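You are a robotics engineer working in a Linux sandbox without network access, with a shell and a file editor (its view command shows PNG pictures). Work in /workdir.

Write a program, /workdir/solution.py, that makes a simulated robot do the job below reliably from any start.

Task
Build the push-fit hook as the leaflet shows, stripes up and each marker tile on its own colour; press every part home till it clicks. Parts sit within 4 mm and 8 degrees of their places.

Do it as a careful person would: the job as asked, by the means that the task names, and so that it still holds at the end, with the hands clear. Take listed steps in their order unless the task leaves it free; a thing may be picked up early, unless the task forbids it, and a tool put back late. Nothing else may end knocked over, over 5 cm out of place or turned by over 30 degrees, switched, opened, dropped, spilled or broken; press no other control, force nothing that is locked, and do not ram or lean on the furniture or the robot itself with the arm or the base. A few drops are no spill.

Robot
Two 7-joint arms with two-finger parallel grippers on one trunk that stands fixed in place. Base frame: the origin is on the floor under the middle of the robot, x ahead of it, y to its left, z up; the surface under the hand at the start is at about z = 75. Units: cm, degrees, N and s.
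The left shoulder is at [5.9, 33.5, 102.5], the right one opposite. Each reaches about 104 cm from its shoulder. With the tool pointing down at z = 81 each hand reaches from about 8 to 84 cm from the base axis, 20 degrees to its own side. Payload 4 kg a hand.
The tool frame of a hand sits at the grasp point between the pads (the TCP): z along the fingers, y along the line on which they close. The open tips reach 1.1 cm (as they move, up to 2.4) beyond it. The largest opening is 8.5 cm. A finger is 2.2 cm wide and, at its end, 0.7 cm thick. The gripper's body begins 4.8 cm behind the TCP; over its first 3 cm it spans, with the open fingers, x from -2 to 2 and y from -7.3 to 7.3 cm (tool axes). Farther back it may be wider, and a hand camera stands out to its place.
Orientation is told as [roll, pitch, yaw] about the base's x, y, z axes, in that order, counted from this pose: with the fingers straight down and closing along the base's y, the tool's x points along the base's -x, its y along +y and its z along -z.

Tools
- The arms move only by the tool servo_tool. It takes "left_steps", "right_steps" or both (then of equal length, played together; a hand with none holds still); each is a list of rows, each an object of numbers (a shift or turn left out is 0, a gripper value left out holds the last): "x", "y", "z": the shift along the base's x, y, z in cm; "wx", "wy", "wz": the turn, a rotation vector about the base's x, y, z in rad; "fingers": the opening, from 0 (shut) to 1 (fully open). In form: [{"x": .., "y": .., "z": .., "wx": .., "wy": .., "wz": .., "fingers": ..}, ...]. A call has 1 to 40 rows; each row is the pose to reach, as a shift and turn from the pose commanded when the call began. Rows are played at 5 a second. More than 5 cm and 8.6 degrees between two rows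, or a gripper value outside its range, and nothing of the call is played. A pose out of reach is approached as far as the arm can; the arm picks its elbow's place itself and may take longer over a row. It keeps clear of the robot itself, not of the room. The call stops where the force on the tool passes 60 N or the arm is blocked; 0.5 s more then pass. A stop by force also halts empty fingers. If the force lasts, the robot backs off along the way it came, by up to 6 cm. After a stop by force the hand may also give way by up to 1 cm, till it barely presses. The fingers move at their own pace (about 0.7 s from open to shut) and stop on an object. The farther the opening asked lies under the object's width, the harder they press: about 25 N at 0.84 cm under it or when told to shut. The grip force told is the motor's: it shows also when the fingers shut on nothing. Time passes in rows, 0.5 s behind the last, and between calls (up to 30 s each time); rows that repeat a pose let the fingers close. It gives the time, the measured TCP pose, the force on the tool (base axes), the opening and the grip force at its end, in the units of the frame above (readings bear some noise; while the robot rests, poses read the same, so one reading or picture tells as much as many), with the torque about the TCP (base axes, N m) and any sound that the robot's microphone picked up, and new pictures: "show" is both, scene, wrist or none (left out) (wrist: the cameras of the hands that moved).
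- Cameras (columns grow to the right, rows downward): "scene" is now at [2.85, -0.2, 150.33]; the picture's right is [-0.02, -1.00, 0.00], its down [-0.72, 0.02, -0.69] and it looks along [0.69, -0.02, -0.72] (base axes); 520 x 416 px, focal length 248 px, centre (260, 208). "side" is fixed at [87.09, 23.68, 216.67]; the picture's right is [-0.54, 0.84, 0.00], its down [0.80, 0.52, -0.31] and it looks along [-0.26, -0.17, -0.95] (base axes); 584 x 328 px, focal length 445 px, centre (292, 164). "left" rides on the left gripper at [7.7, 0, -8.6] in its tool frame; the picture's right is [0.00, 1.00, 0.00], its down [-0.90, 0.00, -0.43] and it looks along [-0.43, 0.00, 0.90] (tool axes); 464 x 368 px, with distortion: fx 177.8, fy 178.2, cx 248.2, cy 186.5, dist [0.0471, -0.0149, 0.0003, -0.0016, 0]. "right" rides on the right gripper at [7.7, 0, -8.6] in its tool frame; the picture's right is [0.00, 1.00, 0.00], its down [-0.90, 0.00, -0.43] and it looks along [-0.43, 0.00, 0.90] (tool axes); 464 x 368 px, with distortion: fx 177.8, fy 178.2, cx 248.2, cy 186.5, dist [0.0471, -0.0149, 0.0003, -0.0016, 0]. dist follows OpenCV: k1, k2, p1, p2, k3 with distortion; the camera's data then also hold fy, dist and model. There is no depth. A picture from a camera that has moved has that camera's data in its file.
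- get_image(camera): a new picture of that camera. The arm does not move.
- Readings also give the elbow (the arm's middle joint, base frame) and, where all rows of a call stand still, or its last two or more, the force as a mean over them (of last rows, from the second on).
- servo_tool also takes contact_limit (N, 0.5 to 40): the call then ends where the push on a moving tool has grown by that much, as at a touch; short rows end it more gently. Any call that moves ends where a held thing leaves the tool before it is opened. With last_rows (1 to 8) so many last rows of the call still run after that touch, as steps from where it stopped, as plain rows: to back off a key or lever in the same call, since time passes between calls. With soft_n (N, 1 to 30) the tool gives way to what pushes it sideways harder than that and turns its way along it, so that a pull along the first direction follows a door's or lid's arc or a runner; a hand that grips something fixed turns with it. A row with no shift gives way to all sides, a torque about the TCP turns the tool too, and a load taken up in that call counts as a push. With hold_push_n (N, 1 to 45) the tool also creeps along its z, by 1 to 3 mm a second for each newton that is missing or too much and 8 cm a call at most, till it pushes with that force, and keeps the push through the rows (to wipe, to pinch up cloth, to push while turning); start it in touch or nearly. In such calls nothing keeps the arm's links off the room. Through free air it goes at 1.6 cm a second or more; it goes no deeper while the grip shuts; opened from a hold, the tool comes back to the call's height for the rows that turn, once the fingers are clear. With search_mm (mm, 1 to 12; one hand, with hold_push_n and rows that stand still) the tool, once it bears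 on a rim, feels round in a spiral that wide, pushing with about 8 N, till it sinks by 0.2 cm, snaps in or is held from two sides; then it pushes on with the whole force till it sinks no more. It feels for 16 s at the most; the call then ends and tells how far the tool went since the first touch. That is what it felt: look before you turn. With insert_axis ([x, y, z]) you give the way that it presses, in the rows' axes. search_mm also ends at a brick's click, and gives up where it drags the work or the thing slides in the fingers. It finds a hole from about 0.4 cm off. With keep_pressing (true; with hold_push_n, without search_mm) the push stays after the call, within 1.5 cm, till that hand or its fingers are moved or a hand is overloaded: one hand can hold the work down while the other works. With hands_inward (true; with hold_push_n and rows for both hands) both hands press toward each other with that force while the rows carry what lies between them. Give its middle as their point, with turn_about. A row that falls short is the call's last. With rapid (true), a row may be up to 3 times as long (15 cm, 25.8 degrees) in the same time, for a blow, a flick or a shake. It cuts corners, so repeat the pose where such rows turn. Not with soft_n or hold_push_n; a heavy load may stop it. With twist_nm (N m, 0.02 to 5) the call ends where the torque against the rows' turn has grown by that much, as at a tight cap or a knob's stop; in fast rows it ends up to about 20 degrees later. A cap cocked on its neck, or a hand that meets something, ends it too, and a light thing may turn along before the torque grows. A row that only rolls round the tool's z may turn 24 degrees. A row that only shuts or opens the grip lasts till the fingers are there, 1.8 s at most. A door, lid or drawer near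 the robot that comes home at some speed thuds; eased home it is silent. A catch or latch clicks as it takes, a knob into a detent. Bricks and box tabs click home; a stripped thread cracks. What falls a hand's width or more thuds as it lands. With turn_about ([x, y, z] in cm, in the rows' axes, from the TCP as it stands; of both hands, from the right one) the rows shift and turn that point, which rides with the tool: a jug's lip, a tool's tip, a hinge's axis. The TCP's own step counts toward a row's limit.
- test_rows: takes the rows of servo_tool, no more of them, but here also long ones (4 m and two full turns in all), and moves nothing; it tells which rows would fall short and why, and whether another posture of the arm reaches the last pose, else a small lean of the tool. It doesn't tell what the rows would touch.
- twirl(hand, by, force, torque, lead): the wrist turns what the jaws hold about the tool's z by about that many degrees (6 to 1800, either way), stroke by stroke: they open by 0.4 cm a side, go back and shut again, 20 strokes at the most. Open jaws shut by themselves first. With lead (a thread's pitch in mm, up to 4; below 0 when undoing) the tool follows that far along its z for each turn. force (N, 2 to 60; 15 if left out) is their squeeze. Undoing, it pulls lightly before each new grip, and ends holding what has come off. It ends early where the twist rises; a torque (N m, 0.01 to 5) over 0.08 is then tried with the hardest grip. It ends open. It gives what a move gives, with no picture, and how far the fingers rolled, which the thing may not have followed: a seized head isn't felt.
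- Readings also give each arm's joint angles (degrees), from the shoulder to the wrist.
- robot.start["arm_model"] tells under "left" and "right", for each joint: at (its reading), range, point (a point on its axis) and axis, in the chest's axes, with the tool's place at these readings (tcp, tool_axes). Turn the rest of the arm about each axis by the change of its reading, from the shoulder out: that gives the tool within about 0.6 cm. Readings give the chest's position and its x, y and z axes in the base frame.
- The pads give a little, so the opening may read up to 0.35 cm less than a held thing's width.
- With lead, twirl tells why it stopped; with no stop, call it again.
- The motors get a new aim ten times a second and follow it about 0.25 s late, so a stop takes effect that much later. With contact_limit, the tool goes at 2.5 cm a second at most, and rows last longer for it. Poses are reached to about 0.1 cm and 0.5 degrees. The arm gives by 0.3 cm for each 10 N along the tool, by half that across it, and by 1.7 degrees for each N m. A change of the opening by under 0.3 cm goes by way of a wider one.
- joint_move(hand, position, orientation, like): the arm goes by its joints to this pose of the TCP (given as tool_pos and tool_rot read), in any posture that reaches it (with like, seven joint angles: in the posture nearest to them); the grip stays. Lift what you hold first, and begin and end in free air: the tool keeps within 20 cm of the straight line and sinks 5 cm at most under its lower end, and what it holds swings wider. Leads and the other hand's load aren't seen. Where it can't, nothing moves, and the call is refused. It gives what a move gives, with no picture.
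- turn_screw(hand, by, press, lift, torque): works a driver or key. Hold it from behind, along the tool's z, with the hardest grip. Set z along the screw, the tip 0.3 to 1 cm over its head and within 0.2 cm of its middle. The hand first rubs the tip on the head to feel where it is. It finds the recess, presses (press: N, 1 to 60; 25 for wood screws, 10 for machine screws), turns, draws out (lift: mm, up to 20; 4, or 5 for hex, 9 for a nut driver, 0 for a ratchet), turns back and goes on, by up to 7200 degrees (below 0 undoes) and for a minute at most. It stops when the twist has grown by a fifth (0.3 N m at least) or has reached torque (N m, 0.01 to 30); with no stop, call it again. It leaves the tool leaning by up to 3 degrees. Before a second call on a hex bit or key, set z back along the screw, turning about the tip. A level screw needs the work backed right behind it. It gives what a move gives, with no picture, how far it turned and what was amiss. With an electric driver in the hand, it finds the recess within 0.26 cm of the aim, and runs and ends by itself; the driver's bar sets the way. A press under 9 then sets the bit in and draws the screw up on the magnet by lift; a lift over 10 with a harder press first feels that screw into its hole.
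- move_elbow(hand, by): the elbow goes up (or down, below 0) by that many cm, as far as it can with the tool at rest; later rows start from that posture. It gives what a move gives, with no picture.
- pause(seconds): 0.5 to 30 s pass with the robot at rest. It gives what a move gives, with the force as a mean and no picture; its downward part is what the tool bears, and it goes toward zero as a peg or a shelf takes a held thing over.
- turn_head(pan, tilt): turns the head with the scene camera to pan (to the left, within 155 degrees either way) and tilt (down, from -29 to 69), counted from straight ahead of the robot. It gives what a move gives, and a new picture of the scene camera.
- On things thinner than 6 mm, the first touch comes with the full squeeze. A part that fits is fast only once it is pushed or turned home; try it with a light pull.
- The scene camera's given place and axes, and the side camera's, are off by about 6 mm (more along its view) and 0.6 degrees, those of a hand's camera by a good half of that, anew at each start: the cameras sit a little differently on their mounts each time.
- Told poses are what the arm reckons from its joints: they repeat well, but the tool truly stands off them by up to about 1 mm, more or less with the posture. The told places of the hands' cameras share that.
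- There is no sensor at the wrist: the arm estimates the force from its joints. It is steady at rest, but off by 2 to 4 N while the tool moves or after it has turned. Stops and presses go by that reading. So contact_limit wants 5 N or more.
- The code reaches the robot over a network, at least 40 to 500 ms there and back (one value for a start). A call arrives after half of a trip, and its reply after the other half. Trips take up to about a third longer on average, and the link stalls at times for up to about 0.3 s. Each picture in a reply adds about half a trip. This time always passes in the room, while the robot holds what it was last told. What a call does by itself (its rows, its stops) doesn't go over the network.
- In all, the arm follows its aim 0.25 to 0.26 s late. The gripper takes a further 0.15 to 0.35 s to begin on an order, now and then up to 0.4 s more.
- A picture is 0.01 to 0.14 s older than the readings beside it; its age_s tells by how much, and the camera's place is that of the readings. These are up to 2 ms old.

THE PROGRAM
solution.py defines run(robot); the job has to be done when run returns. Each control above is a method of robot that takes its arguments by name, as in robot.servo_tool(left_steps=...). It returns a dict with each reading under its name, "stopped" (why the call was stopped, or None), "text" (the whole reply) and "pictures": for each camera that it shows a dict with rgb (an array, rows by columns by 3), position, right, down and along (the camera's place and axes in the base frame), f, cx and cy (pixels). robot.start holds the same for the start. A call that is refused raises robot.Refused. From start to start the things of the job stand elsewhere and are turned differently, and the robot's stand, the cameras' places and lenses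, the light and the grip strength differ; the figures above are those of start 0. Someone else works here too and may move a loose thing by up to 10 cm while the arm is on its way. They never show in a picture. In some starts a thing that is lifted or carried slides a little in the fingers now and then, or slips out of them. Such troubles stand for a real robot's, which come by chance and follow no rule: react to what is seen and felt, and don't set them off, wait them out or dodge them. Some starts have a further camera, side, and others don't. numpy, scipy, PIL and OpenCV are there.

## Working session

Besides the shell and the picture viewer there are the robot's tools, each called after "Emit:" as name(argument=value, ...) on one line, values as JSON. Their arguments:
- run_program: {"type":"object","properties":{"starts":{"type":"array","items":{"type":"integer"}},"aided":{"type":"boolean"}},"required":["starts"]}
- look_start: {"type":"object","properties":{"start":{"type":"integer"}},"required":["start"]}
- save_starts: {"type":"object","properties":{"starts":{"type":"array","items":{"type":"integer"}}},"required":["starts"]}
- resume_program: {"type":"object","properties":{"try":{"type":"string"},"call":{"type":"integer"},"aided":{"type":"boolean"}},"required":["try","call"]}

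Start 0 reads:
clock: 0.0
left_tool_pos: [51.43, 17.5, 101.92]
left_tool_rot: [0.0, 0.0, 0.0]
left_wrist_force: [0.0, 0.0, 0.0]
left_wrist_torque: [0.0, 0.0, 0.0]
left_gripper_width: 8.51
left_gripper_force: 0.0
left_joint angles: [-5.4, 30.0, -40.1, 78.7, 19.2, 78.2, 145.2]
left_elbow: [26.5, 35.61, 139.08]
right_tool_pos: [50.15, -20.96, 103.09]
right_tool_rot: [0.1, -0.1, -0.1]
right_wrist_force: [0.0, 0.0, 0.0]
right_wrist_torque: [0.0, 0.0, 0.0]
right_gripper_width: 8.51
right_gripper_force: 0.0
right_joint angles: [-20.6, 33.3, -61.6, 81.5, 29.2, 82.2, 139.2]
right_elbow: [26.93, -41.8, 137.89]
chest position: [0.0, 0.0, 102.48]
chest axes: [[1.0, -0.0002, 0.0], [0.0002, 1.0, 0.0], [0.0, 0.0, 1.0]]
head pan, tilt: [-1.4, 46.0]
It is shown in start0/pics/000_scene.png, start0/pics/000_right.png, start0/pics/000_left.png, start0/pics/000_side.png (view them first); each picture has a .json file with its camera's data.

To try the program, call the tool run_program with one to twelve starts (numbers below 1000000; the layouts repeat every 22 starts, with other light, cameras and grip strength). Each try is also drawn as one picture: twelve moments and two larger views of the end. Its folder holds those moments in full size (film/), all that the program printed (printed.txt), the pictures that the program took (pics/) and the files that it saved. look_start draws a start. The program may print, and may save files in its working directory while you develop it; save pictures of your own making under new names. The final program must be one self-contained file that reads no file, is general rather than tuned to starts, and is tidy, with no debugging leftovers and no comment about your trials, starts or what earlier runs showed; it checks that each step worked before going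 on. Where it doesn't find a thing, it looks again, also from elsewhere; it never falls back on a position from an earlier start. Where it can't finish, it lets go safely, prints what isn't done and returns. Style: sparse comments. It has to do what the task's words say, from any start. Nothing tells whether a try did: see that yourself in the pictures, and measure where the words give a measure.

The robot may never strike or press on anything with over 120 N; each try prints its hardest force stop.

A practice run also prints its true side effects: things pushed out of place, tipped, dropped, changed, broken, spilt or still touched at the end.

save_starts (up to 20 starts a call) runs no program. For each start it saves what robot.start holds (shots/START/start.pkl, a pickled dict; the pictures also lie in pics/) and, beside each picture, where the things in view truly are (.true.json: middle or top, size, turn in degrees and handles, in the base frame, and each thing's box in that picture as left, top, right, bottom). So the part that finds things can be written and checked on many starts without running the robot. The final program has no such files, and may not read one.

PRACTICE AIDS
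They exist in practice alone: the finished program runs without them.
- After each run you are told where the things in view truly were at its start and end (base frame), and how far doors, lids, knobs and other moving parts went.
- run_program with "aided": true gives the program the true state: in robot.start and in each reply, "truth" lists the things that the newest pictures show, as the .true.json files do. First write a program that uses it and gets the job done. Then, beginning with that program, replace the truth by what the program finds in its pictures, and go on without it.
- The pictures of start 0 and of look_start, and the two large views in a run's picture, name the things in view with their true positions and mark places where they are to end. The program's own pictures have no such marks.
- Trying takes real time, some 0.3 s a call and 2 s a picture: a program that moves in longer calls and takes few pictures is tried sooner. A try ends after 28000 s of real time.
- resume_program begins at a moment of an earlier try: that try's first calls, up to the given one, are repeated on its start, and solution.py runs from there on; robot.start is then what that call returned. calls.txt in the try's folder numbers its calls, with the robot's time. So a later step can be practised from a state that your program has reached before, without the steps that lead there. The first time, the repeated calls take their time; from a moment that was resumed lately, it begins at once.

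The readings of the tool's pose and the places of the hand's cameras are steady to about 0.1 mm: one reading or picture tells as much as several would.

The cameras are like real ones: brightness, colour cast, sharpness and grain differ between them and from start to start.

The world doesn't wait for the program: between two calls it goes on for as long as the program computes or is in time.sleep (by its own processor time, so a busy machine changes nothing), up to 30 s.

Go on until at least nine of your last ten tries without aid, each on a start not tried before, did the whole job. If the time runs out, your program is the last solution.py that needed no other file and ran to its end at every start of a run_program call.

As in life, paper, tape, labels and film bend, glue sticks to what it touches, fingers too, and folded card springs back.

```bash
cd /workdir; ls -laR . | head -60; cat start0/pics/*.json
```

```text
.:
total 16
drwxr-xr-x  4 agent agent 4096 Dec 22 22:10 .
drwxr-xr-x 22 root  root  4096 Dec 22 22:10 ..
drwxr-xr-x  2 agent agent 4096 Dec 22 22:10 pics
drwxr-xr-x  3 agent agent 4096 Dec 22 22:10 start0

./pics:
total 8
drwxr-xr-x 2 agent agent 4096 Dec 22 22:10 .
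drwxr-xr-x 4 agent agent 4096 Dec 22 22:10 ..

./start0:
total 12
drwxr-xr-x 3 agent agent 4096 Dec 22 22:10 .
drwxr-xr-x 4 agent agent 4096 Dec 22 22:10 ..
drwxr-xr-x 2 agent agent 4096 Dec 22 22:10 pics

./start0/pics:
total 1156
drwxr-xr-x 2 agent agent   4096 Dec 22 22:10 .
drwxr-xr-x 3 agent agent   4096 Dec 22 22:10 ..
-rw-r--r-- 1 agent agent    274 Jan  1  1970 000_left.json
-rw-r--r-- 1 agent agent 233191 Jan  1  1970 000_left.png
-rw-r--r-- 1 agent agent    272 Jan  1  1970 000_right.json
-rw-r--r-- 1 agent agent 222506 Jan  1  1970 000_right.png
-rw-r--r-- 1 agent agent    194 Jan  1  1970 000_scene.json
-rw-r--r-- 1 agent agent 349057 Jan  1  1970 000_scene.png
-rw-r--r-- 1 agent agent    195 Jan  1  1970 000_side.json
-rw-r--r-- 1 agent agent 348041 Jan  1  1970 000_side.png
{"position": [43.82, 17.48, 110.48], "right": [-0.0002, 1.0, -0.0012], "down": [0.9031, 0.0008, 0.4295], "along": [0.4295, -0.0009, -0.9031], "f": 177.8, "cx": 248.2, "cy": 186.5, "fy": 178.2, "dist": [0.0471, -0.0149, 0.0003, -0.0016, 0], "model": "radial", "age_s": 0.055}{"position": [42.51, -21.0, 111.68], "right": [0.0003, 1.0, -0.0001], "down": [0.9023, -0.0002, 0.431], "along": [0.431, -0.0002, -0.9023], "f": 177.8, "cx": 248.2, "cy": 186.5, "fy": 178.2, "dist": [0.0471, -0.0149, 0.0003, -0.0016, 0], "model": "radial", "age_s": 0.028}{"position": [2.85, -0.2, 150.33], "right": [-0.0239, -0.9997, 0.0], "down": [-0.719, 0.0172, -0.6948], "along": [0.6946, -0.0166, -0.7192], "f": 248.5, "cx": 260.0, "cy": 208.0, "age_s": 0.039}{"position": [87.09, 23.68, 216.67], "right": [-0.5427, 0.8399, 0.0], "down": [0.7985, 0.516, -0.3101], "along": [-0.2605, -0.1683, -0.9507], "f": 445.3, "cx": 292.0, "cy": 164.0, "age_s": 0.046}
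```

View /workdir/start0/pics/000_scene.png

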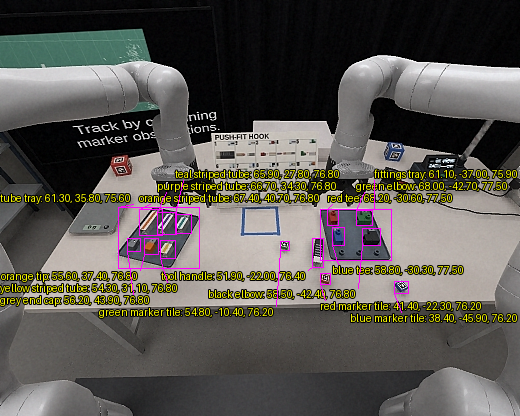

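View /workdir/start0/pics/000_right.png

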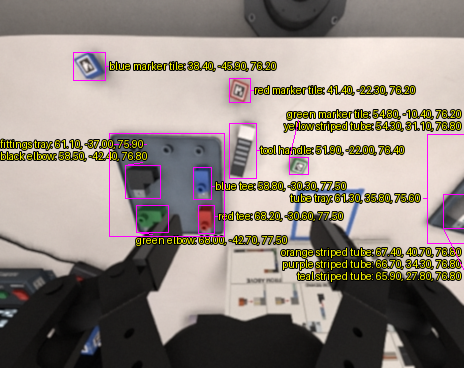

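View /workdir/start0/pics/000_left.png

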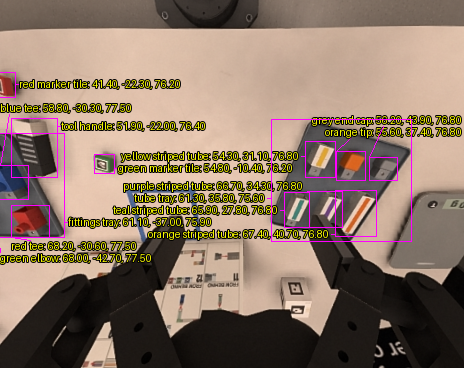

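View /workdir/start0/pics/000_side.png

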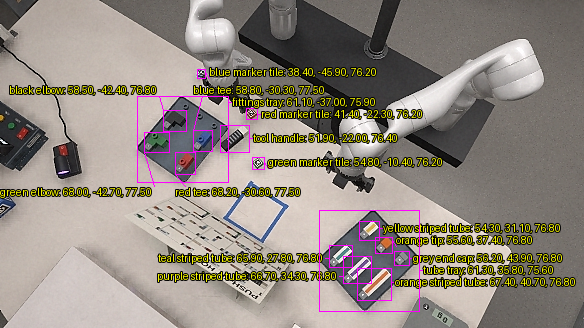

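Emit:
save_starts(starts=[0,1,2,3,4,5,6,7,8,9,10,11,12,13,14,15,16,17,18,19])

```text
shots/0: start.pkl, pics/000_scene.true.json, pics/000_right.true.json, pics/000_left.true.json, pics/000_side.true.json
shots/1: start.pkl, pics/000_scene.true.json, pics/000_right.true.json, pics/000_left.true.json, pics/000_side.true.json
shots/2: start.pkl, pics/000_scene.true.json, pics/000_right.true.json, pics/000_left.true.json, pics/000_side.true.json
shots/3: start.pkl, pics/000_scene.true.json, pics/000_right.true.json, pics/000_left.true.json, pics/000_side.true.json
shots/4: start.pkl, pics/000_scene.true.json, pics/000_right.true.json, pics/000_left.true.json, pics/000_side.true.json
shots/5: start.pkl, pics/000_scene.true.json, pics/000_right.true.json, pics/000_left.true.json, pics/000_side.true.json
shots/6: start.pkl, pics/000_scene.true.json, pics/000_right.true.json, pics/000_left.true.json, pics/000_side.true.json
shots/7: start.pkl, pics/000_scene.true.json, pics/000_right.true.json, pics/000_left.true.json, pics/000_side.true.json
shots/8: start.pkl, pics/000_scene.true.json, pics/000_right.true.json, pics/000_left.true.json, pics/000_side.true.json
shots/9: start.pkl, pics/000_scene.true.json, pics/000_right.true.json, pics/000_left.true.json, pics/000_side.true.json
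shots/10: start.pkl, pics/000_scene.true.json, pics/000_right.true.json, pics/000_left.true.json, pics/000_side.true.json
shots/11: start.pkl, pics/000_scene.true.json, pics/000_right.true.json, pics/000_left.true.json, pics/000_side.true.json
shots/12: start.pkl, pics/000_scene.true.json, pics/000_right.true.json, pics/000_left.true.json, pics/000_side.true.json
shots/13: start.pkl, pics/000_scene.true.json, pics/000_right.true.json, pics/000_left.true.json, pics/000_side.true.json
shots/14: start.pkl, pics/000_scene.true.json, pics/000_right.true.json, pics/000_left.true.json, pics/000_side.true.json
shots/15: start.pkl, pics/000_scene.true.json, pics/000_right.true.json, pics/000_left.true.json, pics/000_side.true.json
shots/16: start.pkl, pics/000_scene.true.json, pics/000_right.true.json, pics/000_left.true.json, pics/000_side.true.json
shots/17: start.pkl, pics/000_scene.true.json, pics/000_right.true.json, pics/000_left.true.json, pics/000_side.true.json
shots/18: start.pkl, pics/000_scene.true.json, pics/000_right.true.json, pics/000_left.true.json, pics/000_side.true.json
shots/19: start.pkl, pics/000_scene.true.json, pics/000_right.true.json, pics/000_left.true.json, pics/000_side.true.json
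```

Emit:
save_starts(starts=[20,21,22,23])

```text
shots/20: start.pkl, pics/000_scene.true.json, pics/000_right.true.json, pics/000_left.true.json, pics/000_side.true.json
shots/21: start.pkl, pics/000_scene.true.json, pics/000_right.true.json, pics/000_left.true.json, pics/000_side.true.json
shots/22: start.pkl, pics/000_scene.true.json, pics/000_right.true.json, pics/000_left.true.json, pics/000_side.true.json
shots/23: start.pkl, pics/000_scene.true.json, pics/000_right.true.json, pics/000_left.true.json, pics/000_side.true.json
```

```bash
cd /workdir; ls shots/0 shots/0/pics; cat shots/0/pics/000_scene.true.json; python3 -c "
import pickle
s=pickle.load(open('shots/0/start.pkl','rb'))
for k,v in s.items():
    if k=='pictures':
        for c,p in v.items(): print(c,{a:(b if a!='rgb' else b.shape) for a,b in p.items()})
    else: print(k,repr(v))
"; nproc; free -g; python3 -V; pip list 2>/dev/null
```

```text
shots/0:
pics
start.pkl

shots/0/pics:
000_left.json
000_left.png
000_left.true.json
000_right.json
000_right.png
000_right.true.json
000_scene.json
000_scene.png
000_scene.true.json
000_side.json
000_side.png
000_side.true.json
{"time_s": 0.0, "things": [{"name": "tool handle", "centre": [51.9, -22.0, 76.4], "size": [10.0, 2.8, 2.8], "yaw": -14.0, "tilt": 0, "foot_top_z": [75.0, 77.8], "box": [312, 238, 323, 267]}, {"name": "orange striped tube", "centre": [67.4, 40.7, 76.8], "size": [2.8, 2.8, 11.5], "yaw": -106.0, "tilt": 90, "foot_top_z": [75.4, 78.2], "box": [139, 209, 162, 235]}, {"name": "red tee", "centre": [68.2, -30.6, 77.5], "size": [2.8, 4.2, 6.6], "yaw": -92.0, "tilt": 90, "foot_top_z": [75.4, 79.6], "box": [327, 209, 338, 225]}, {"name": "purple striped tube", "centre": [66.7, 34.3, 76.8], "size": [2.8, 2.8, 9.5], "yaw": -106.0, "tilt": 90, "foot_top_z":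 [75.4, 78.2], "box": [157, 212, 176, 234]}, {"name": "green elbow", "centre": [68.0, -42.7, 77.5], "size": [5.0, 4.2, 6.4], "yaw": -92.0, "tilt": 90, "foot_top_z": [75.4, 79.6], "box": [356, 210, 372, 225]}, {"name": "teal striped tube", "centre": [65.9, 27.8, 76.8], "size": [2.8, 2.8, 7.5], "yaw": -106.0, "tilt": 90, "foot_top_z": [75.4, 78.2], "box": [175, 214, 191, 233]}, {"name": "blue tee", "centre": [58.8, -30.3, 77.5], "size": [2.8, 4.2, 6.6], "yaw": -92.0, "tilt": 90, "foot_top_z": [75.4, 79.6], "box": [332, 227, 344, 245]}, {"name": "black elbow", "centre": [58.5, -42.4, 76.8], "size": [5.0, 2.8, 6.4], "yaw": -91.0, "tilt": 90, "foot_top_z": [75.4, 78.2], "box": [362, 228, 380, 245]}, {"name": "yellow striped tube", "centre": [54.3, 31.1, 76.8], "size": [2.8, 2.8, 6.0], "yaw": -106.0, "tilt": 90, "foot_top_z": [75.4, 78.2], "box": [160, 240, 175, 258]}, {"name": "orange tip", "centre": [55.6, 37.4, 76.8], "size": [2.8, 2.8, 5.0], "yaw": -106.0, "tilt": 90, "foot_top_z": [75.4, 78.2], "box": [144, 238, 158, 254]}, {"name": "grey end cap", "centre": [56.2, 43.9, 76.8], "size": [2.8, 2.8, 3.8], "yaw": -106.0, "tilt": 90, "foot_top_z": [75.4, 78.2], "box": [127, 238, 140, 251]}, {"name": "red marker tile", "centre": [41.4, -22.3, 76.2], "size": [2.8, 2.8, 2.4], "yaw": -109.0, "tilt": 0, "foot_top_z": [75.0, 77.4], "box": [320, 273, 330, 284]}, {"name": "green marker tile", "centre": [54.8, -10.4, 76.2], "size": [2.8, 2.8, 2.4], "yaw": 72.0, "tilt": 0, "foot_top_z": [75.0, 77.4], "box": [280, 241, 289, 250]}, {"name": "blue marker tile", "centre": [38.4, -45.9, 76.2], "size": [2.8, 2.8, 2.4], "yaw": -159.0, "tilt": 0, "foot_top_z": [75.0, 77.4], "box": [394, 281, 408, 293]}, {"name": "tube tray", "centre": [61.3, 35.8, 75.6], "size": [21.0, 24.0, 1.3], "yaw": -106.0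, "tilt": 0, "foot_top_z": [75.0, 76.3], "box": [118, 207, 199, 268]}, {"name": "fittings tray", "centre": [61.1, -37.0, 75.9], "size": [21.0, 24.0, 1.8], "yaw": -92.0, "tilt": 0, "foot_top_z": [75.0, 76.8], "box": [320, 209, 391, 260]}]}stopped None
text 'clock: 0.0\nleft_tool_pos: [51.43, 17.5, 101.92]\nleft_tool_rot: [0.0, 0.0, 0.0]\nleft_wrist_force: [0.0, 0.0, 0.0]\nleft_wrist_torque: [0.0, 0.0, 0.0]\nleft_gripper_width: 8.51\nleft_gripper_force: 0.0\nleft_joint angles: [-5.4, 30.0, -40.1, 78.7, 19.2, 78.2, 145.2]\nleft_elbow: [26.5, 35.61, 139.08]\nright_tool_pos: [50.15, -20.96, 103.09]\nright_tool_rot: [0.1, -0.1, -0.1]\nright_wrist_force: [0.0, 0.0, 0.0]\nright_wrist_torque: [0.0, 0.0, 0.0]\nright_gripper_width: 8.51\nright_gripper_force: 0.0\nright_joint angles: [-20.6, 33.3, -61.6, 81.5, 29.2, 82.2, 139.2]\nright_elbow: [26.93, -41.8, 137.89]\nchest position: [0.0, 0.0, 102.48]\nchest axes: [[1.0, -0.0002, 0.0], [0.0002, 1.0, 0.0], [0.0, 0.0, 1.0]]\nhead pan, tilt: [-1.4, 46.0]'
clock 0.0
left_tool_pos [51.43, 17.5, 101.92]
left_tool_rot [0.0, 0.0, 0.0]
left_wrist_force [0.0, 0.0, 0.0]
left_wrist_torque [0.0, 0.0, 0.0]
left_gripper_width 8.51
left_gripper_force 0.0
left_joint angles [-5.4, 30.0, -40.1, 78.7, 19.2, 78.2, 145.2]
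left_elbow [26.5, 35.61, 139.08]
right_tool_pos [50.15, -20.96, 103.09]
right_tool_rot [0.1, -0.1, -0.1]
right_wrist_force [0.0, 0.0, 0.0]
right_wrist_torque [0.0, 0.0, 0.0]
right_gripper_width 8.51
right_gripper_force 0.0
right_joint angles [-20.6, 33.3, -61.6, 81.5, 29.2, 82.2, 139.2]
right_elbow [26.93, -41.8, 137.89]
chest position [0.0, 0.0, 102.48]
chest axes [[1.0, -0.0002, 0.0], [0.0002, 1.0, 0.0], [0.0, 0.0, 1.0]]
head pan, tilt [-1.4, 46.0]
scene {'position': array([  2.85,  -0.2 , 150.33]), 'right': array([-0.0239, -0.9997,  0.    ]), 'down': array([-0.719 ,  0.0172, -0.6948]), 'along': array([ 0.6946, -0.0166, -0.7192]), 'f': 248.5, 'cx': 260.0, 'cy': 208.0, 'age_s': 0.039, 'rgb': (416, 520, 3)}
right {'position': array([ 42.51, -21.  , 111.68]), 'right': array([ 3.e-04,  1.e+00, -1.e-04]), 'down': array([ 9.023e-01, -2.000e-04,  4.310e-01]), 'along': array([ 4.310e-01, -2.000e-04, -9.023e-01]), 'f': 177.8, 'cx': 248.2, 'cy': 186.5, 'fy': 178.2, 'dist': array([ 0.0471, -0.0149,  0.0003, -0.0016,  0.    ]), 'model': 'radial', 'age_s': 0.028, 'rgb': (368, 464, 3)}
left {'position': array([ 43.82,  17.48, 110.48]), 'right': array([-2.0e-04,  1.0e+00, -1.2e-03]), 'down': array([9.031e-01, 8.000e-04, 4.295e-01]), 'along': array([ 4.295e-01, -9.000e-04, -9.031e-01]), 'f': 177.8, 'cx': 248.2, 'cy': 186.5, 'fy': 178.2, 'dist': array([ 0.0471, -0.0149,  0.0003, -0.0016,  0.    ]), 'model': 'radial', 'age_s': 0.055, 'rgb': (368, 464, 3)}
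side {'position': array([ 87.09,  23.68, 216.67]), 'right': array([-0.5427,  0.8399,  0.    ]), 'down': array([ 0.7985,  0.516 , -0.3101]), 'along': array([-0.2605, -0.1683, -0.9507]), 'f': 445.3, 'cx': 292.0, 'cy': 164.0, 'age_s': 0.046, 'rgb': (328, 584, 3)}
arm_model {'left': {'at': [-5.4, 30.0, -40.12, 78.74, 19.19, 78.15, 145.21], 'range': [[-175.0, 175.0], [-126.0, 126.0], [-175.0, 175.0], [2.0, 145.0], [-175.0, 175.0], [-117.0, 117.0], [-175.0, 175.0]], 'point': [[6.0, 33.0, -12.84], [5.95, 33.54, 0.0], [16.36, 35.16, 18.22], [26.52, 35.63, 36.65], [42.96, 23.46, 32.56], [51.46, 17.53, 30.38], [51.44, 17.51, 13.64]], 'axis': [[0.0, 0.0, -1.0], [-0.0941, 0.9956, 0.0], [0.4977, 0.047, 0.8661], [0.4837, 0.8138, -0.3222], [0.8033, -0.5589, -0.2058], [0.571, 0.8209, -0.0005], [-0.0007, -0.0001, -1.0]], 'slides': [False, False, False, False, False, False, False], 'tcp': [51.43, 17.51, -0.57], 'tool_axes': [[-1.0, 0.0007, 0.0007], [0.0007, 1.0, -0.0001], [-0.0007, -0.0001, -1.0]]}, 'right': {'at': [-20.63, 33.33, -61.63, 81.45, 29.19, 82.22, 139.18], 'range': [[-175.0, 175.0], [-126.0, 126.0], [-175.0, 175.0], [2.0, 145.0], [-175.0, 175.0], [-117.0, 117.0], [-175.0, 175.0]], 'point': [[6.0, -33.0, -12.84], [5.81, -33.5, 0.0], [16.4, -38.17, 17.58], [26.89, -41.8, 35.46], [42.2, -27.86, 32.98], [50.14, -20.99, 31.56], [50.14, -20.96, 14.81]], 'axis': [[0.0, 0.0, 1.0], [0.3524, 0.9359, 0.0], [-0.5142, 0.1936, -0.8355], [-0.5206, 0.7038, 0.4835], [-0.7505, -0.6472, 0.134], [-0.6531, 0.7573, 0.0002], [-0.0009, -0.0011, 1.0]], 'slides': [False, False, False, False, False, False, False], 'tcp': [50.16, -20.94, 0.61], 'tool_axes': [[-1.0, 0.0009, -0.0009], [0.0009, 1.0, 0.0011], [0.0009, 0.0011, -1.0]]}}
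2
               total        used        free      shared  buff/cache   available
Mem:               3           0           3           0           0           3
Swap:              0           0           0
Python 3.13.15
```

View /workdir/shots/0/pics/000_scene.png

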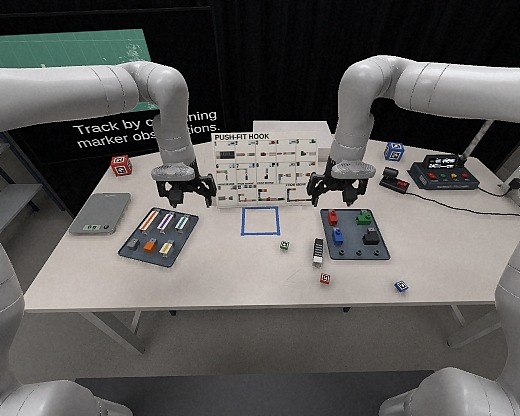

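```bash
cd /workdir; mkdir -p tmp; python3 -c "
import json,pickle
from PIL import Image
for s in range(24):
    T={}
    import glob
    for f in glob.glob(f'shots/{s}/pics/*.true.json'):
        for t in json.load(open(f))['things']: T[t['name']]=t
    st=pickle.load(open(f'shots/{s}/start.pkl','rb'))
    print(s,len(T),list(st['pictures']),st['left_tool_pos'],st['right_tool_pos'],st['head pan, tilt'],st['chest position'],st['pictures']['scene']['f'],st['pictures']['left']['f'],st['pictures']['right']['f'])
    for n in T: print('    ',n,T[n]['centre'],T[n]['size'],T[n]['yaw'],T[n]['tilt']) if s<4 or 'tray' in n or 'handle' in n or 'tile' in n else None
for k in range(4):
    W=Image.new('RGB',(520*3,416*2))
    for i in range(6):
        W.paste(Image.open(f'shots/{k*6+i}/pics/000_scene.png'),(520*(i%3),416*(i//3)))
    W.save(f'tmp/sc{k}.png')
"; python3 -c "import cv2,scipy,numpy; print(cv2.__version__,scipy.__version__,numpy.__version__)"; python3 -c "import matplotlib"; python3 -c "import numba"
```

```text
0 16 ['scene', 'right', 'left', 'side'] [51.43, 17.5, 101.92] [50.15, -20.96, 103.09] [-1.4, 46.0] [0.0, 0.0, 102.48] 248.5 177.8 177.8
     tool handle [51.9, -22.0, 76.4] [10.0, 2.8, 2.8] -14.0 0
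     orange striped tube [67.4, 40.7, 76.8] [2.8, 2.8, 11.5] -106.0 90
     red tee [68.2, -30.6, 77.5] [2.8, 4.2, 6.6] -92.0 90
     purple striped tube [66.7, 34.3, 76.8] [2.8, 2.8, 9.5] -106.0 90
     green elbow [68.0, -42.7, 77.5] [5.0, 4.2, 6.4] -92.0 90
     teal striped tube [65.9, 27.8, 76.8] [2.8, 2.8, 7.5] -106.0 90
     blue tee [58.8, -30.3, 77.5] [2.8, 4.2, 6.6] -92.0 90
     black elbow [58.5, -42.4, 76.8] [5.0, 2.8, 6.4] -91.0 90
     yellow striped tube [54.3, 31.1, 76.8] [2.8, 2.8, 6.0] -106.0 90
     orange tip [55.6, 37.4, 76.8] [2.8, 2.8, 5.0] -106.0 90
     grey end cap [56.2, 43.9, 76.8] [2.8, 2.8, 3.8] -106.0 90
     red marker tile [41.4, -22.3, 76.2] [2.8, 2.8, 2.4] -109.0 0
     green marker tile [54.8, -10.4, 76.2] [2.8, 2.8, 2.4] 72.0 0
     blue marker tile [38.4, -45.9, 76.2] [2.8, 2.8, 2.4] -159.0 0
     tube tray [61.3, 35.8, 75.6] [21.0, 24.0, 1.3] -106.0 0
     fittings tray [61.1, -37.0, 75.9] [21.0, 24.0, 1.8] -92.0 0
1 14 ['scene', 'right', 'left', 'side'] [43.07, 16.07, 109.47] [40.26, -22.23, 109.45] [-8.6, 58.3] [-0.0, 0.01, 102.47] 261.4 177.8 177.8
     tool handle [47.6, -10.0, 76.4] [10.0, 2.8, 2.8] 123.0 0
     orange striped tube [71.2, 40.4, 76.8] [2.8, 2.8, 11.5] -88.0 90
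     red tee [73.0, -30.4, 77.5] [2.8, 4.2, 6.6] -90.0 90
     purple striped tube [72.4, 34.1, 76.8] [2.8, 2.8, 9.5] -88.0 90
     green elbow [73.1, -42.5, 77.5] [5.0, 4.2, 6.4] -90.0 90
     teal striped tube [73.6, 27.7, 76.8] [2.8, 2.8, 7.5] -88.0 90
     blue tee [63.5, -30.4, 77.5] [2.8, 4.2, 6.6] -90.0 90
     black elbow [63.6, -42.5, 76.8] [5.0, 2.8, 6.4] -90.0 90
     yellow striped tube [61.5, 27.4, 76.8] [2.8, 2.8, 6.0] -88.0 90
     orange tip [60.9, 33.8, 76.8] [2.8, 2.8, 5.0] -88.0 90
     grey end cap [59.6, 40.1, 76.8] [2.8, 2.8, 3.8] -88.0 90
     red marker tile [59.0, -54.3, 76.2] [2.8, 2.8, 2.4] -155.0 0
     green marker tile [60.2, -23.7, 76.2] [2.8, 2.8, 2.4] -131.0 0
     blue marker tile [50.7, -53.6, 76.2] [2.8, 2.8, 2.4] 103.0 0
2 15 ['scene', 'right', 'left', 'side'] [45.27, 7.98, 109.06] [46.03, -28.91, 104.15] [-5.6, 52.7] [0.01, -0.01, 102.48] 215.5 177.8 177.8
     tool handle [55.8, -19.8, 76.4] [10.0, 2.8, 2.8] 69.0 0
     orange striped tube [65.0, 41.0, 76.8] [2.8, 2.8, 11.5] -87.0 90
     red tee [68.0, -30.4, 77.5] [2.8, 4.2, 6.6] -90.0 90
     purple striped tube [66.3, 34.7, 76.8] [2.8, 2.8, 9.5] -87.0 90
     green elbow [68.1, -42.5, 77.5] [5.0, 4.2, 6.4] -90.0 90
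     teal striped tube [67.7, 28.3, 76.8] [2.8, 2.8, 7.5] -87.0 90
     blue tee [58.5, -30.4, 77.5] [2.8, 4.2, 6.6] -90.0 90
     black elbow [58.6, -42.5, 76.8] [5.0, 2.8, 6.4] -90.0 90
     yellow striped tube [55.6, 27.7, 76.8] [2.8, 2.8, 6.0] -87.0 90
     orange tip [54.8, 34.1, 76.8] [2.8, 2.8, 5.0] -87.0 90
     grey end cap [53.4, 40.4, 76.8] [2.8, 2.8, 3.8] -87.0 90
     red marker tile [49.2, -16.0, 76.2] [2.8, 2.8, 2.4] -53.0 0
     green marker tile [54.0, -53.2, 76.2] [2.8, 2.8, 2.4] 102.0 0
     blue marker tile [42.9, -10.9, 76.2] [2.8, 2.8, 2.4] 57.0 0
     fittings tray [61.0, -37.0, 75.9] [21.0, 24.0, 1.8] -90.0 0
3 16 ['scene', 'right', 'left', 'side'] [50.93, 18.83, 104.85] [49.61, -22.23, 104.74] [-2.4, 63.5] [-0.0, -0.0, 102.49] 196.8 177.8 177.8
     tool handle [48.4, 4.9, 76.4] [10.0, 2.8, 2.8] 35.0 0
     orange striped tube [63.2, 31.0, 76.8] [2.8, 2.8, 11.5] -109.0 90
     red tee [63.0, -35.4, 77.5] [2.8, 4.2, 6.6] -90.0 90
     purple striped tube [62.1, 24.6, 76.8] [2.8, 2.8, 9.5] -109.0 90
     green elbow [63.1, -47.5, 77.5] [5.0, 4.2, 6.4] -90.0 90
     teal striped tube [61.0, 18.3, 76.8] [2.8, 2.8, 7.5] -109.0 90
     blue tee [53.5, -35.4, 77.5] [2.8, 4.2, 6.6] -90.0 90
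     black elbow [53.6, -47.5, 76.8] [5.0, 2.8, 6.4] -90.0 90
     yellow striped tube [49.6, 22.1, 76.8] [2.8, 2.8, 6.0] -109.0 90
     orange tip [51.2, 28.3, 76.8] [2.8, 2.8, 5.0] -109.0 90
     grey end cap [52.2, 34.8, 76.8] [2.8, 2.8, 3.8] -109.0 90
     red marker tile [48.7, -26.5, 76.2] [2.8, 2.8, 2.4] 71.0 0
     green marker tile [41.0, -15.4, 76.2] [2.8, 2.8, 2.4] -25.0 0
     blue marker tile [43.3, -54.5, 76.0] [2.8, 2.8, 2.4] -20.0 48
     tube tray [56.9, 26.4, 75.6] [21.0, 24.0, 1.3] -109.0 0
     fittings tray [56.0, -42.0, 75.9] [21.0, 24.0, 1.8] -90.0 0
4 16 ['scene', 'right', 'left', 'side'] [48.57, 31.98, 105.54] [53.34, -10.06, 101.8] [0.7, 48.2] [0.02, -0.0, 102.48] 211.2 177.8 177.8
     tool handle [68.3, -6.9, 76.4] [10.0, 2.8, 2.8] -80.0 0
     red marker tile [62.8, 12.2, 76.2] [2.8, 2.8, 2.4] -58.0 0
     green marker tile [49.9, -5.1, 76.2] [2.8, 2.8, 2.4] -32.0 0
     blue marker tile [58.2, -41.2, 76.2] [2.8, 2.8, 2.4] 103.0 0
     fittings tray [71.0, -27.0, 75.9] [21.0, 24.0, 1.8] -90.0 0
     tube tray [71.7, 46.2, 75.6] [21.0, 24.0, 1.3] -101.0 0
5 16 ['scene', 'right', 'left', 'side'] [49.3, 22.87, 106.6] [51.52, -17.46, 99.74] [-3.7, 53.3] [0.01, 0.01, 102.48] 240.9 177.8 177.8
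     tool handle [44.5, 2.9, 76.4] [10.0, 2.8, 2.8] -78.0 0
     red marker tile [57.6, -24.2, 76.0] [2.8, 2.8, 2.4] 166.0 48
     green marker tile [56.2, -53.7, 76.2] [2.8, 2.8, 2.4] -67.0 0
     blue marker tile [44.0, -43.9, 76.2] [2.8, 2.8, 2.4] -41.0 0
     fittings tray [61.0, -37.0, 75.9] [21.0, 24.0, 1.8] -90.0 0
     tube tray [62.4, 35.4, 75.6] [21.0, 24.0, 1.3] -93.0 0
6 16 ['scene', 'right', 'left', 'side'] [41.32, 20.24, 107.8] [43.56, -14.72, 106.82] [-2.3, 54.7] [0.0, -0.0, 102.48] 209.9 177.8 177.8
     tool handle [43.2, 2.3, 76.4] [10.0, 2.8, 2.8] 20.0 0
     red marker tile [48.6, -13.8, 76.2] [2.8, 2.8, 2.4] -77.0 0
     green marker tile [42.5, -28.3, 76.2] [2.8, 2.8, 2.4] -178.0 0
     blue marker tile [46.2, -20.3, 76.2] [2.8, 2.8, 2.4] 131.0 0
     tube tray [60.6, 34.1, 75.6] [21.0, 24.0, 1.3] -108.0 0
     fittings tray [61.0, -37.0, 75.9] [21.0, 24.0, 1.8] -90.0 0
7 16 ['scene', 'right', 'left', 'side'] [43.39, 32.82, 110.37] [44.56, -11.59, 104.55] [0.4, 54.0] [-0.01, 0.01, 102.49] 229.8 177.8 177.8
     tool handle [53.3, 18.4, 76.4] [10.0, 2.8, 2.8] 119.0 0
     red marker tile [42.8, -7.2, 76.2] [2.8, 2.8, 2.4] -35.0 0
     green marker tile [43.6, -31.2, 76.2] [2.8, 2.8, 2.4] -137.0 0
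     blue marker tile [51.5, -12.2, 76.2] [2.8, 2.8, 2.4] 32.0 0
     fittings tray [61.0, -32.0, 75.9] [21.0, 24.0, 1.8] -90.0 0
     tube tray [63.5, 38.9, 75.6] [21.0, 24.0, 1.3] -97.0 0
8 16 ['scene', 'right', 'left', 'side'] [49.44, 38.57, 100.71] [45.0, -9.42, 103.28] [2.2, 50.2] [0.01, -0.03, 102.47] 207.5 177.8 177.8
     tool handle [62.9, 13.0, 76.4] [10.0, 2.8, 2.8] -40.0 0
     red marker tile [49.9, -27.4, 76.2] [2.8, 2.8, 2.4] 152.0 0
     green marker tile [56.3, -14.2, 76.2] [2.8, 2.8, 2.4] 30.0 0
     blue marker tile [49.8, -43.1, 76.2] [2.8, 2.8, 2.4] -100.0 0
     tube tray [68.2, 38.3, 75.6] [21.0, 24.0, 1.3] -96.0 0
9 15 ['scene', 'right', 'left', 'side'] [40.91, 21.04, 108.75] [42.37, -17.85, 110.44] [0.0, 50.5] [-0.02, 0.0, 102.49] 268.1 177.8 177.8
     tool handle [58.9, -0.3, 76.4] [10.0, 2.8, 2.8] 124.0 0
     red marker tile [54.7, -43.5, 76.6] [2.8, 2.8, 2.4] -76.0 24
     green marker tile [55.7, -16.0, 76.2] [2.8, 2.8, 2.4] -145.0 0
     blue marker tile [49.9, -29.7, 76.2] [2.8, 2.8, 2.4] -31.0 0
     tube tray [66.1, 34.8, 75.6] [21.0, 24.0, 1.3] -96.0 0
10 15 ['scene', 'right', 'left', 'side'] [40.76, 21.28, 109.43] [44.54, -11.47, 104.93] [1.8, 52.0] [-0.01, -0.01, 102.49] 202.1 177.8 177.8
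     tool handle [58.3, 6.1, 76.4] [10.0, 2.8, 2.8] 66.0 0
     red marker tile [61.1, -10.8, 76.2] [2.8, 2.8, 2.4] -74.0 0
     green marker tile [45.8, -35.9, 76.2] [2.8, 2.8, 2.4] -158.0 0
     blue marker tile [49.2, -30.6, 76.2] [2.8, 2.8, 2.4] -62.0 0
     fittings tray [66.0, -27.0, 75.9] [21.0, 24.0, 1.8] -90.0 0
11 16 ['scene', 'right', 'left', 'side'] [49.65, 22.1, 99.85] [43.22, -15.93, 107.7] [-4.4, 54.4] [0.0, -0.01, 102.48] 215.3 177.8 177.8
     tool handle [49.9, 7.7, 76.4] [10.0, 2.8, 2.8] 52.0 0
     red marker tile [47.8, -6.9, 76.2] [2.8, 2.8, 2.4] 136.0 0
     green marker tile [46.9, -14.9, 76.2] [2.8, 2.8, 2.4] 12.0 0
     blue marker tile [51.8, -25.7, 76.0] [2.8, 2.8, 2.4] 174.0 48
     tube tray [65.8, 34.3, 75.6] [21.0, 24.0, 1.3] -87.0 0
     fittings tray [66.0, -37.0, 75.9] [21.0, 24.0, 1.8] -90.0 0
12 16 ['scene', 'right', 'left', 'side'] [46.27, 28.57, 106.43] [45.13, -8.89, 103.21] [6.3, 50.3] [-0.0, 0.01, 102.49] 196.5 177.8 177.8
     tool handle [63.5, 8.8, 76.4] [10.0, 2.8, 2.8] -135.0 0
     red marker tile [55.4, -13.5, 76.2] [2.8, 2.8, 2.4] 129.0 0
     green marker tile [54.0, -22.2, 76.2] [2.8, 2.8, 2.4] -169.0 0
     blue marker tile [68.7, -9.7, 76.2] [2.8, 2.8, 2.4] 150.0 0
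     fittings tray [71.0, -27.0, 75.9] [21.0, 24.0, 1.8] -90.0 0
     tube tray [71.8, 44.0, 75.6] [21.0, 24.0, 1.3] -92.0 0
13 15 ['scene', 'right', 'left', 'side'] [40.83, 21.12, 109.76] [44.09, -12.96, 104.76] [-1.3, 53.9] [0.0, -0.0, 102.47] 246.3 177.8 177.8
     tool handle [55.0, 14.1, 76.4] [10.0, 2.8, 2.8] -46.0 0
     red marker tile [41.5, -2.9, 76.2] [2.8, 2.8, 2.4] -34.0 0
     green marker tile [45.3, -30.7, 76.2] [2.8, 2.8, 2.4] -99.0 0
     blue marker tile [43.9, -46.0, 76.2] [2.8, 2.8, 2.4] -45.0 0
     fittings tray [61.0, -32.0, 75.9] [21.0, 24.0, 1.8] -90.0 0
14 16 ['scene', 'right', 'left', 'side'] [51.86, 16.31, 101.18] [48.08, -25.33, 100.02] [-5.3, 46.5] [-0.01, 0.01, 102.48] 232.5 177.8 177.8
     tool handle [65.4, -8.7, 76.4] [10.0, 2.8, 2.8] -106.0 0
     red marker tile [55.4, -41.9, 76.2] [2.8, 2.8, 2.4] 116.0 0
     green marker tile [56.8, -34.8, 76.0] [2.8, 2.8, 2.4] -177.0 48
     blue marker tile [59.7, -20.0, 76.2] [2.8, 2.8, 2.4] 168.0 0
     fittings tray [71.3, -36.5, 75.9] [21.0, 24.0, 1.8] -88.0 0
     tube tray [71.8, 35.4, 75.6] [21.0, 24.0, 1.3] -103.0 0
15 16 ['scene', 'right', 'left', 'side'] [43.46, 15.07, 105.05] [46.78, -27.74, 101.64] [-11.9, 44.6] [-0.0, 0.01, 102.48] 255.0 177.8 177.8
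     tool handle [57.2, -2.4, 76.4] [10.0, 2.8, 2.8] -73.0 0
     red marker tile [49.4, -45.3, 76.2] [2.8, 2.8, 2.4] 165.0 0
     green marker tile [62.1, -60.2, 76.4] [2.8, 2.8, 2.4] 178.0 90
     blue marker tile [52.4, -23.8, 76.2] [2.8, 2.8, 2.4] -150.0 0
     fittings tray [66.0, -47.0, 75.9] [21.0, 24.0, 1.8] -90.0 0
     tube tray [67.2, 23.5, 75.6] [21.0, 24.0, 1.3] -86.0 0
16 16 ['scene', 'right', 'left', 'side'] [47.28, 26.76, 100.32] [43.62, -14.56, 106.61] [2.8, 53.6] [-0.01, -0.0, 102.5] 205.1 177.8 177.8
     tool handle [54.0, -0.5, 76.4] [10.0, 2.8, 2.8] -170.0 0
     red marker tile [38.4, -15.5, 76.2] [2.8, 2.8, 2.4] -14.0 0
     green marker tile [33.5, -10.2, 76.2] [2.8, 2.8, 2.4] 117.0 0
     blue marker tile [53.3, -22.6, 76.2] [2.8, 2.8, 2.4] -21.0 0
     tube tray [57.3, 35.3, 75.6] [21.0, 24.0, 1.3] -112.0 0
17 16 ['scene', 'right', 'left', 'side'] [45.44, 7.17, 108.09] [41.01, -35.58, 109.07] [-11.1, 54.1] [-0.01, 0.0, 102.48] 205.8 177.8 177.8
     tool handle [37.9, -37.0, 76.4] [10.0, 2.8, 2.8] -95.0 0
     red marker tile [40.4, -8.9, 76.2] [2.8, 2.8, 2.4] -123.0 0
     green marker tile [52.4, -17.0, 76.2] [2.8, 2.8, 2.4] 135.0 0
     blue marker tile [41.1, -51.5, 76.2] [2.8, 2.8, 2.4] 75.0 0
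     fittings tray [56.0, -42.0, 75.9] [21.0, 24.0, 1.8] -90.0 0
     tube tray [56.2, 28.3, 75.6] [21.0, 24.0, 1.3] -95.0 0
18 16 ['scene', 'right', 'left', 'side'] [37.5, 2.67, 104.43] [51.4, -35.9, 102.47] [-6.8, 54.4] [-0.01, -0.01, 102.47] 201.1 177.8 177.8
     tool handle [39.3, -39.4, 76.4] [10.0, 2.8, 2.8] -68.0 0
     red marker tile [41.7, -8.2, 76.2] [2.8, 2.8, 2.4] -137.0 0
     green marker tile [44.1, -17.3, 76.2] [2.8, 2.8, 2.4] 2.0 0
     blue marker tile [45.1, -27.5, 76.2] [2.8, 2.8, 2.4] 71.0 0
     fittings tray [56.0, -47.0, 75.9] [21.0, 24.0, 1.8] -90.0 0
     tube tray [57.1, 25.7, 75.6] [21.0, 24.0, 1.3] -98.0 0
19 16 ['scene', 'right', 'left', 'side'] [51.35, 17.83, 101.75] [49.75, -21.83, 100.78] [-5.7, 50.5] [-0.0, -0.01, 102.47] 243.6 177.8 177.8
     tool handle [48.0, -13.0, 76.4] [10.0, 2.8, 2.8] 76.0 0
     red marker tile [54.5, -10.0, 76.2] [2.8, 2.8, 2.4] -157.0 0
     green marker tile [42.2, -22.7, 76.2] [2.8, 2.8, 2.4] 66.0 0
     blue marker tile [47.7, -57.5, 76.2] [2.8, 2.8, 2.4] -143.0 0
     tube tray [62.1, 27.2, 75.6] [21.0, 24.0, 1.3] -102.0 0
     fittings tray [61.2, -39.7, 75.9] [21.0, 24.0, 1.8] -88.0 0
20 16 ['scene', 'right', 'left', 'side'] [45.13, 8.75, 103.53] [43.63, -32.54, 107.59] [-10.1, 52.4] [-0.0, -0.01, 102.48] 206.1 177.8 177.8
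     tool handle [52.2, -10.2, 76.4] [10.0, 2.8, 2.8] -140.0 0
     red marker tile [34.8, -39.7, 76.2] [2.8, 2.8, 2.4] 101.0 0
     green marker tile [35.9, -48.6, 76.2] [2.8, 2.8, 2.4] -90.0 0
     blue marker tile [41.1, -21.5, 76.2] [2.8, 2.8, 2.4] -106.0 0
     fittings tray [56.0, -42.0, 75.9] [21.0, 24.0, 1.8] -90.0 0
     tube tray [56.5, 28.9, 75.6] [21.0, 24.0, 1.3] -83.0 0
21 16 ['scene', 'right', 'left', 'side'] [54.25, 3.28, 108.81] [42.96, -33.35, 109.69] [-17.9, 57.7] [0.02, 0.02, 102.49] 225.3 177.8 177.8
     tool handle [58.9, -33.1, 76.4] [10.0, 2.8, 2.8] 180.0 0
     red marker tile [45.0, -18.7, 76.2] [2.8, 2.8, 2.4] -84.0 0
     green marker tile [46.9, -60.5, 76.2] [2.8, 2.8, 2.4] 5.0 0
     blue marker tile [40.1, -32.6, 76.2] [2.8, 2.8, 2.4] 118.0 0
     fittings tray [61.0, -47.0, 75.9] [21.0, 24.0, 1.8] -90.0 0
22 16 ['scene', 'right', 'left', 'side'] [41.51, 19.78, 108.97] [47.9, -25.67, 107.72] [-6.2, 50.9] [0.01, -0.0, 102.5] 253.0 177.8 177.8
     tool handle [51.9, -22.0, 76.4] [10.0, 2.8, 2.8] -14.0 0
     red marker tile [41.4, -22.3, 76.2] [2.8, 2.8, 2.4] -109.0 0
     green marker tile [54.8, -10.4, 76.2] [2.8, 2.8, 2.4] 72.0 0
     blue marker tile [38.4, -45.9, 76.2] [2.8, 2.8, 2.4] -159.0 0
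     fittings tray [61.1, -37.0, 75.9] [21.0, 24.0, 1.8] -92.0 0
     tube tray [61.3, 35.8, 75.6] [21.0, 24.0, 1.3] -106.0 0
23 16 ['scene', 'right', 'left', 'side'] [48.34, 24.66, 105.74] [48.44, -24.65, 106.34] [-4.6, 52.4] [0.01, 0.0, 102.46] 196.2 177.8 177.8
     tool handle [47.6, -10.0, 76.4] [10.0, 2.8, 2.8] 123.0 0
     red marker tile [59.0, -54.3, 76.2] [2.8, 2.8, 2.4] -155.0 0
     green marker tile [60.2, -23.7, 76.2] [2.8, 2.8, 2.4] -131.0 0
     blue marker tile [50.7, -53.6, 76.2] [2.8, 2.8, 2.4] 103.0 0
     tube tray [66.9, 33.9, 75.6] [21.0, 24.0, 1.3] -88.0 0
     fittings tray [66.0, -37.0, 75.9] [21.0, 24.0, 1.8] -90.0 0
4.12.0 1.16.1 2.3.5Traceback (most recent call last):
  File "<string>", line 1, in <module>
    import matplotlib
ModuleNotFoundError: No module named 'matplotlib'
Traceback (most recent call last):
  File "<string>", line 1, in <module>
    import numba
ModuleNotFoundError: No module named 'numba'
```

View /workdir/tmp/sc0.png

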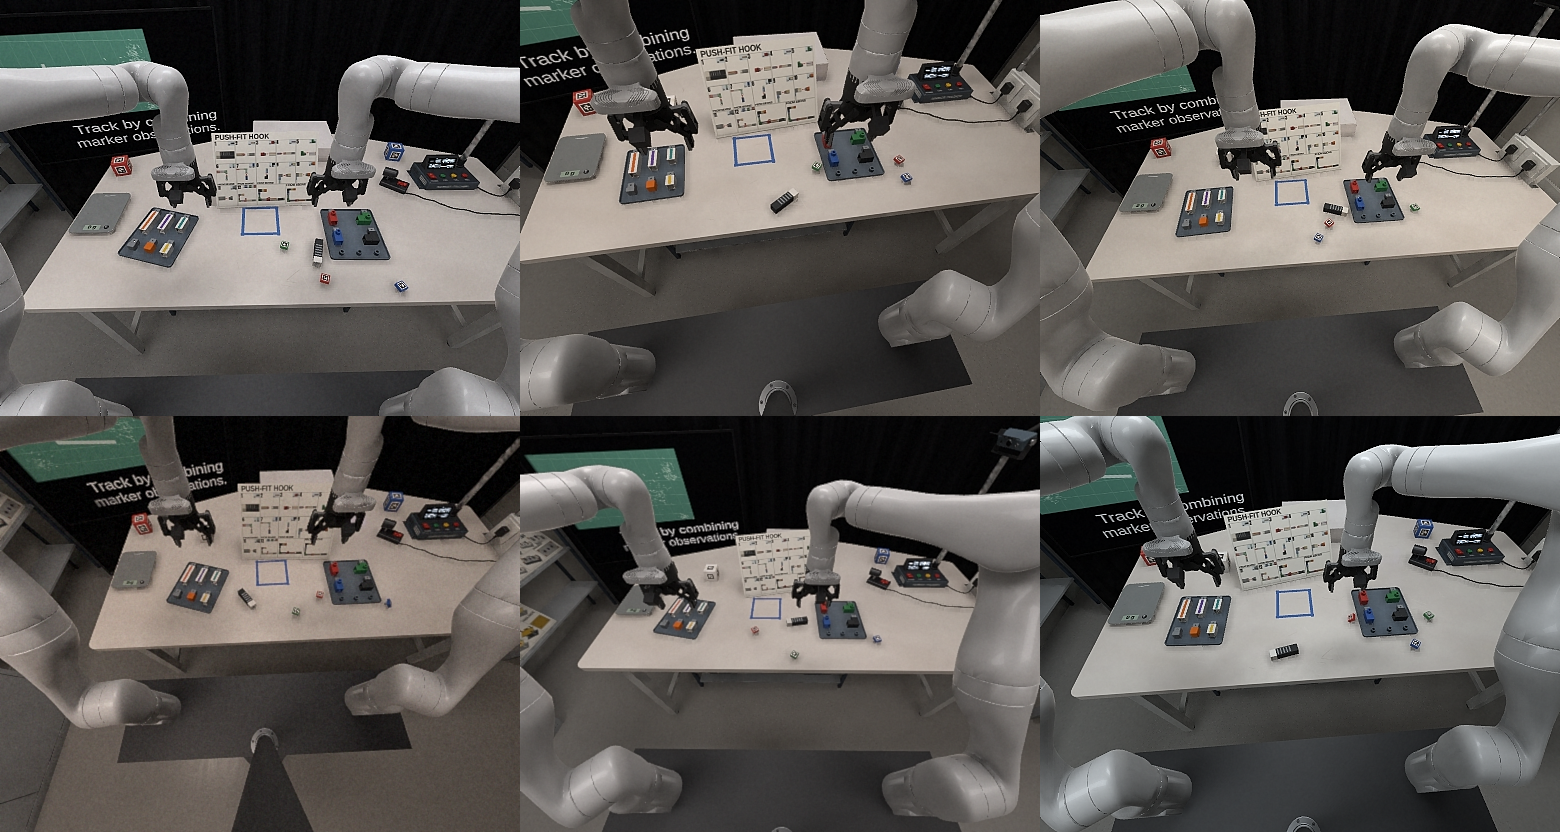

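```bash
cd /workdir; python3 -c "
from PIL import Image
a=Image.open('shots/0/pics/000_side.png').crop((120,60,440,328)).resize((1280,1072),Image.LANCZOS); a.save('tmp/a.png')
import pickle,numpy as np
s=pickle.load(open('shots/0/start.pkl','rb'))
def ray(p,u,v): return p['along']+p['right']*(u-p['cx'])/p['f']+p['down']*(v-p['cy'])/p['f']
p=s['pictures']['scene']
for uv in [(216,207),(319,204),(242,235),(280,235),(243,208),(278,208)]:
    r=ray(p,*uv); print(uv,p['position']+r*(75-p['position'][2])/r[2])
for uv in [(211,132),(318,132)]:
    r=ray(p,*uv); print(uv,[(p['position']+r*(z-p['position'][2])/r[2]).round(1) for z in (90,95,100,105)])
"
```

```text
(216, 207) [76.63651408 16.65978139 75.        ]
(319, 204) [ 77.38021121 -27.2490454   75.        ]
(242, 235) [61.45110881  5.26773503 75.        ]
(280, 235) [61.10467156 -9.22319897 75.        ]
(243, 208) [75.77461528  5.22454971 75.        ]
(278, 208) [75.42203514 -9.52333154 75.        ]
(211, 132) [array([112.3,  20.7,  90. ]), array([103.2,  18.9,  95. ]), array([ 94.2,  17.2, 100. ]), array([ 85.1,  15.5, 105. ])]
(318, 132) [array([111.1, -30.6,  90. ]), array([102.1, -28.1,  95. ]), array([ 93.1, -25.5, 100. ]), array([ 84.2, -23. , 105. ])]
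```

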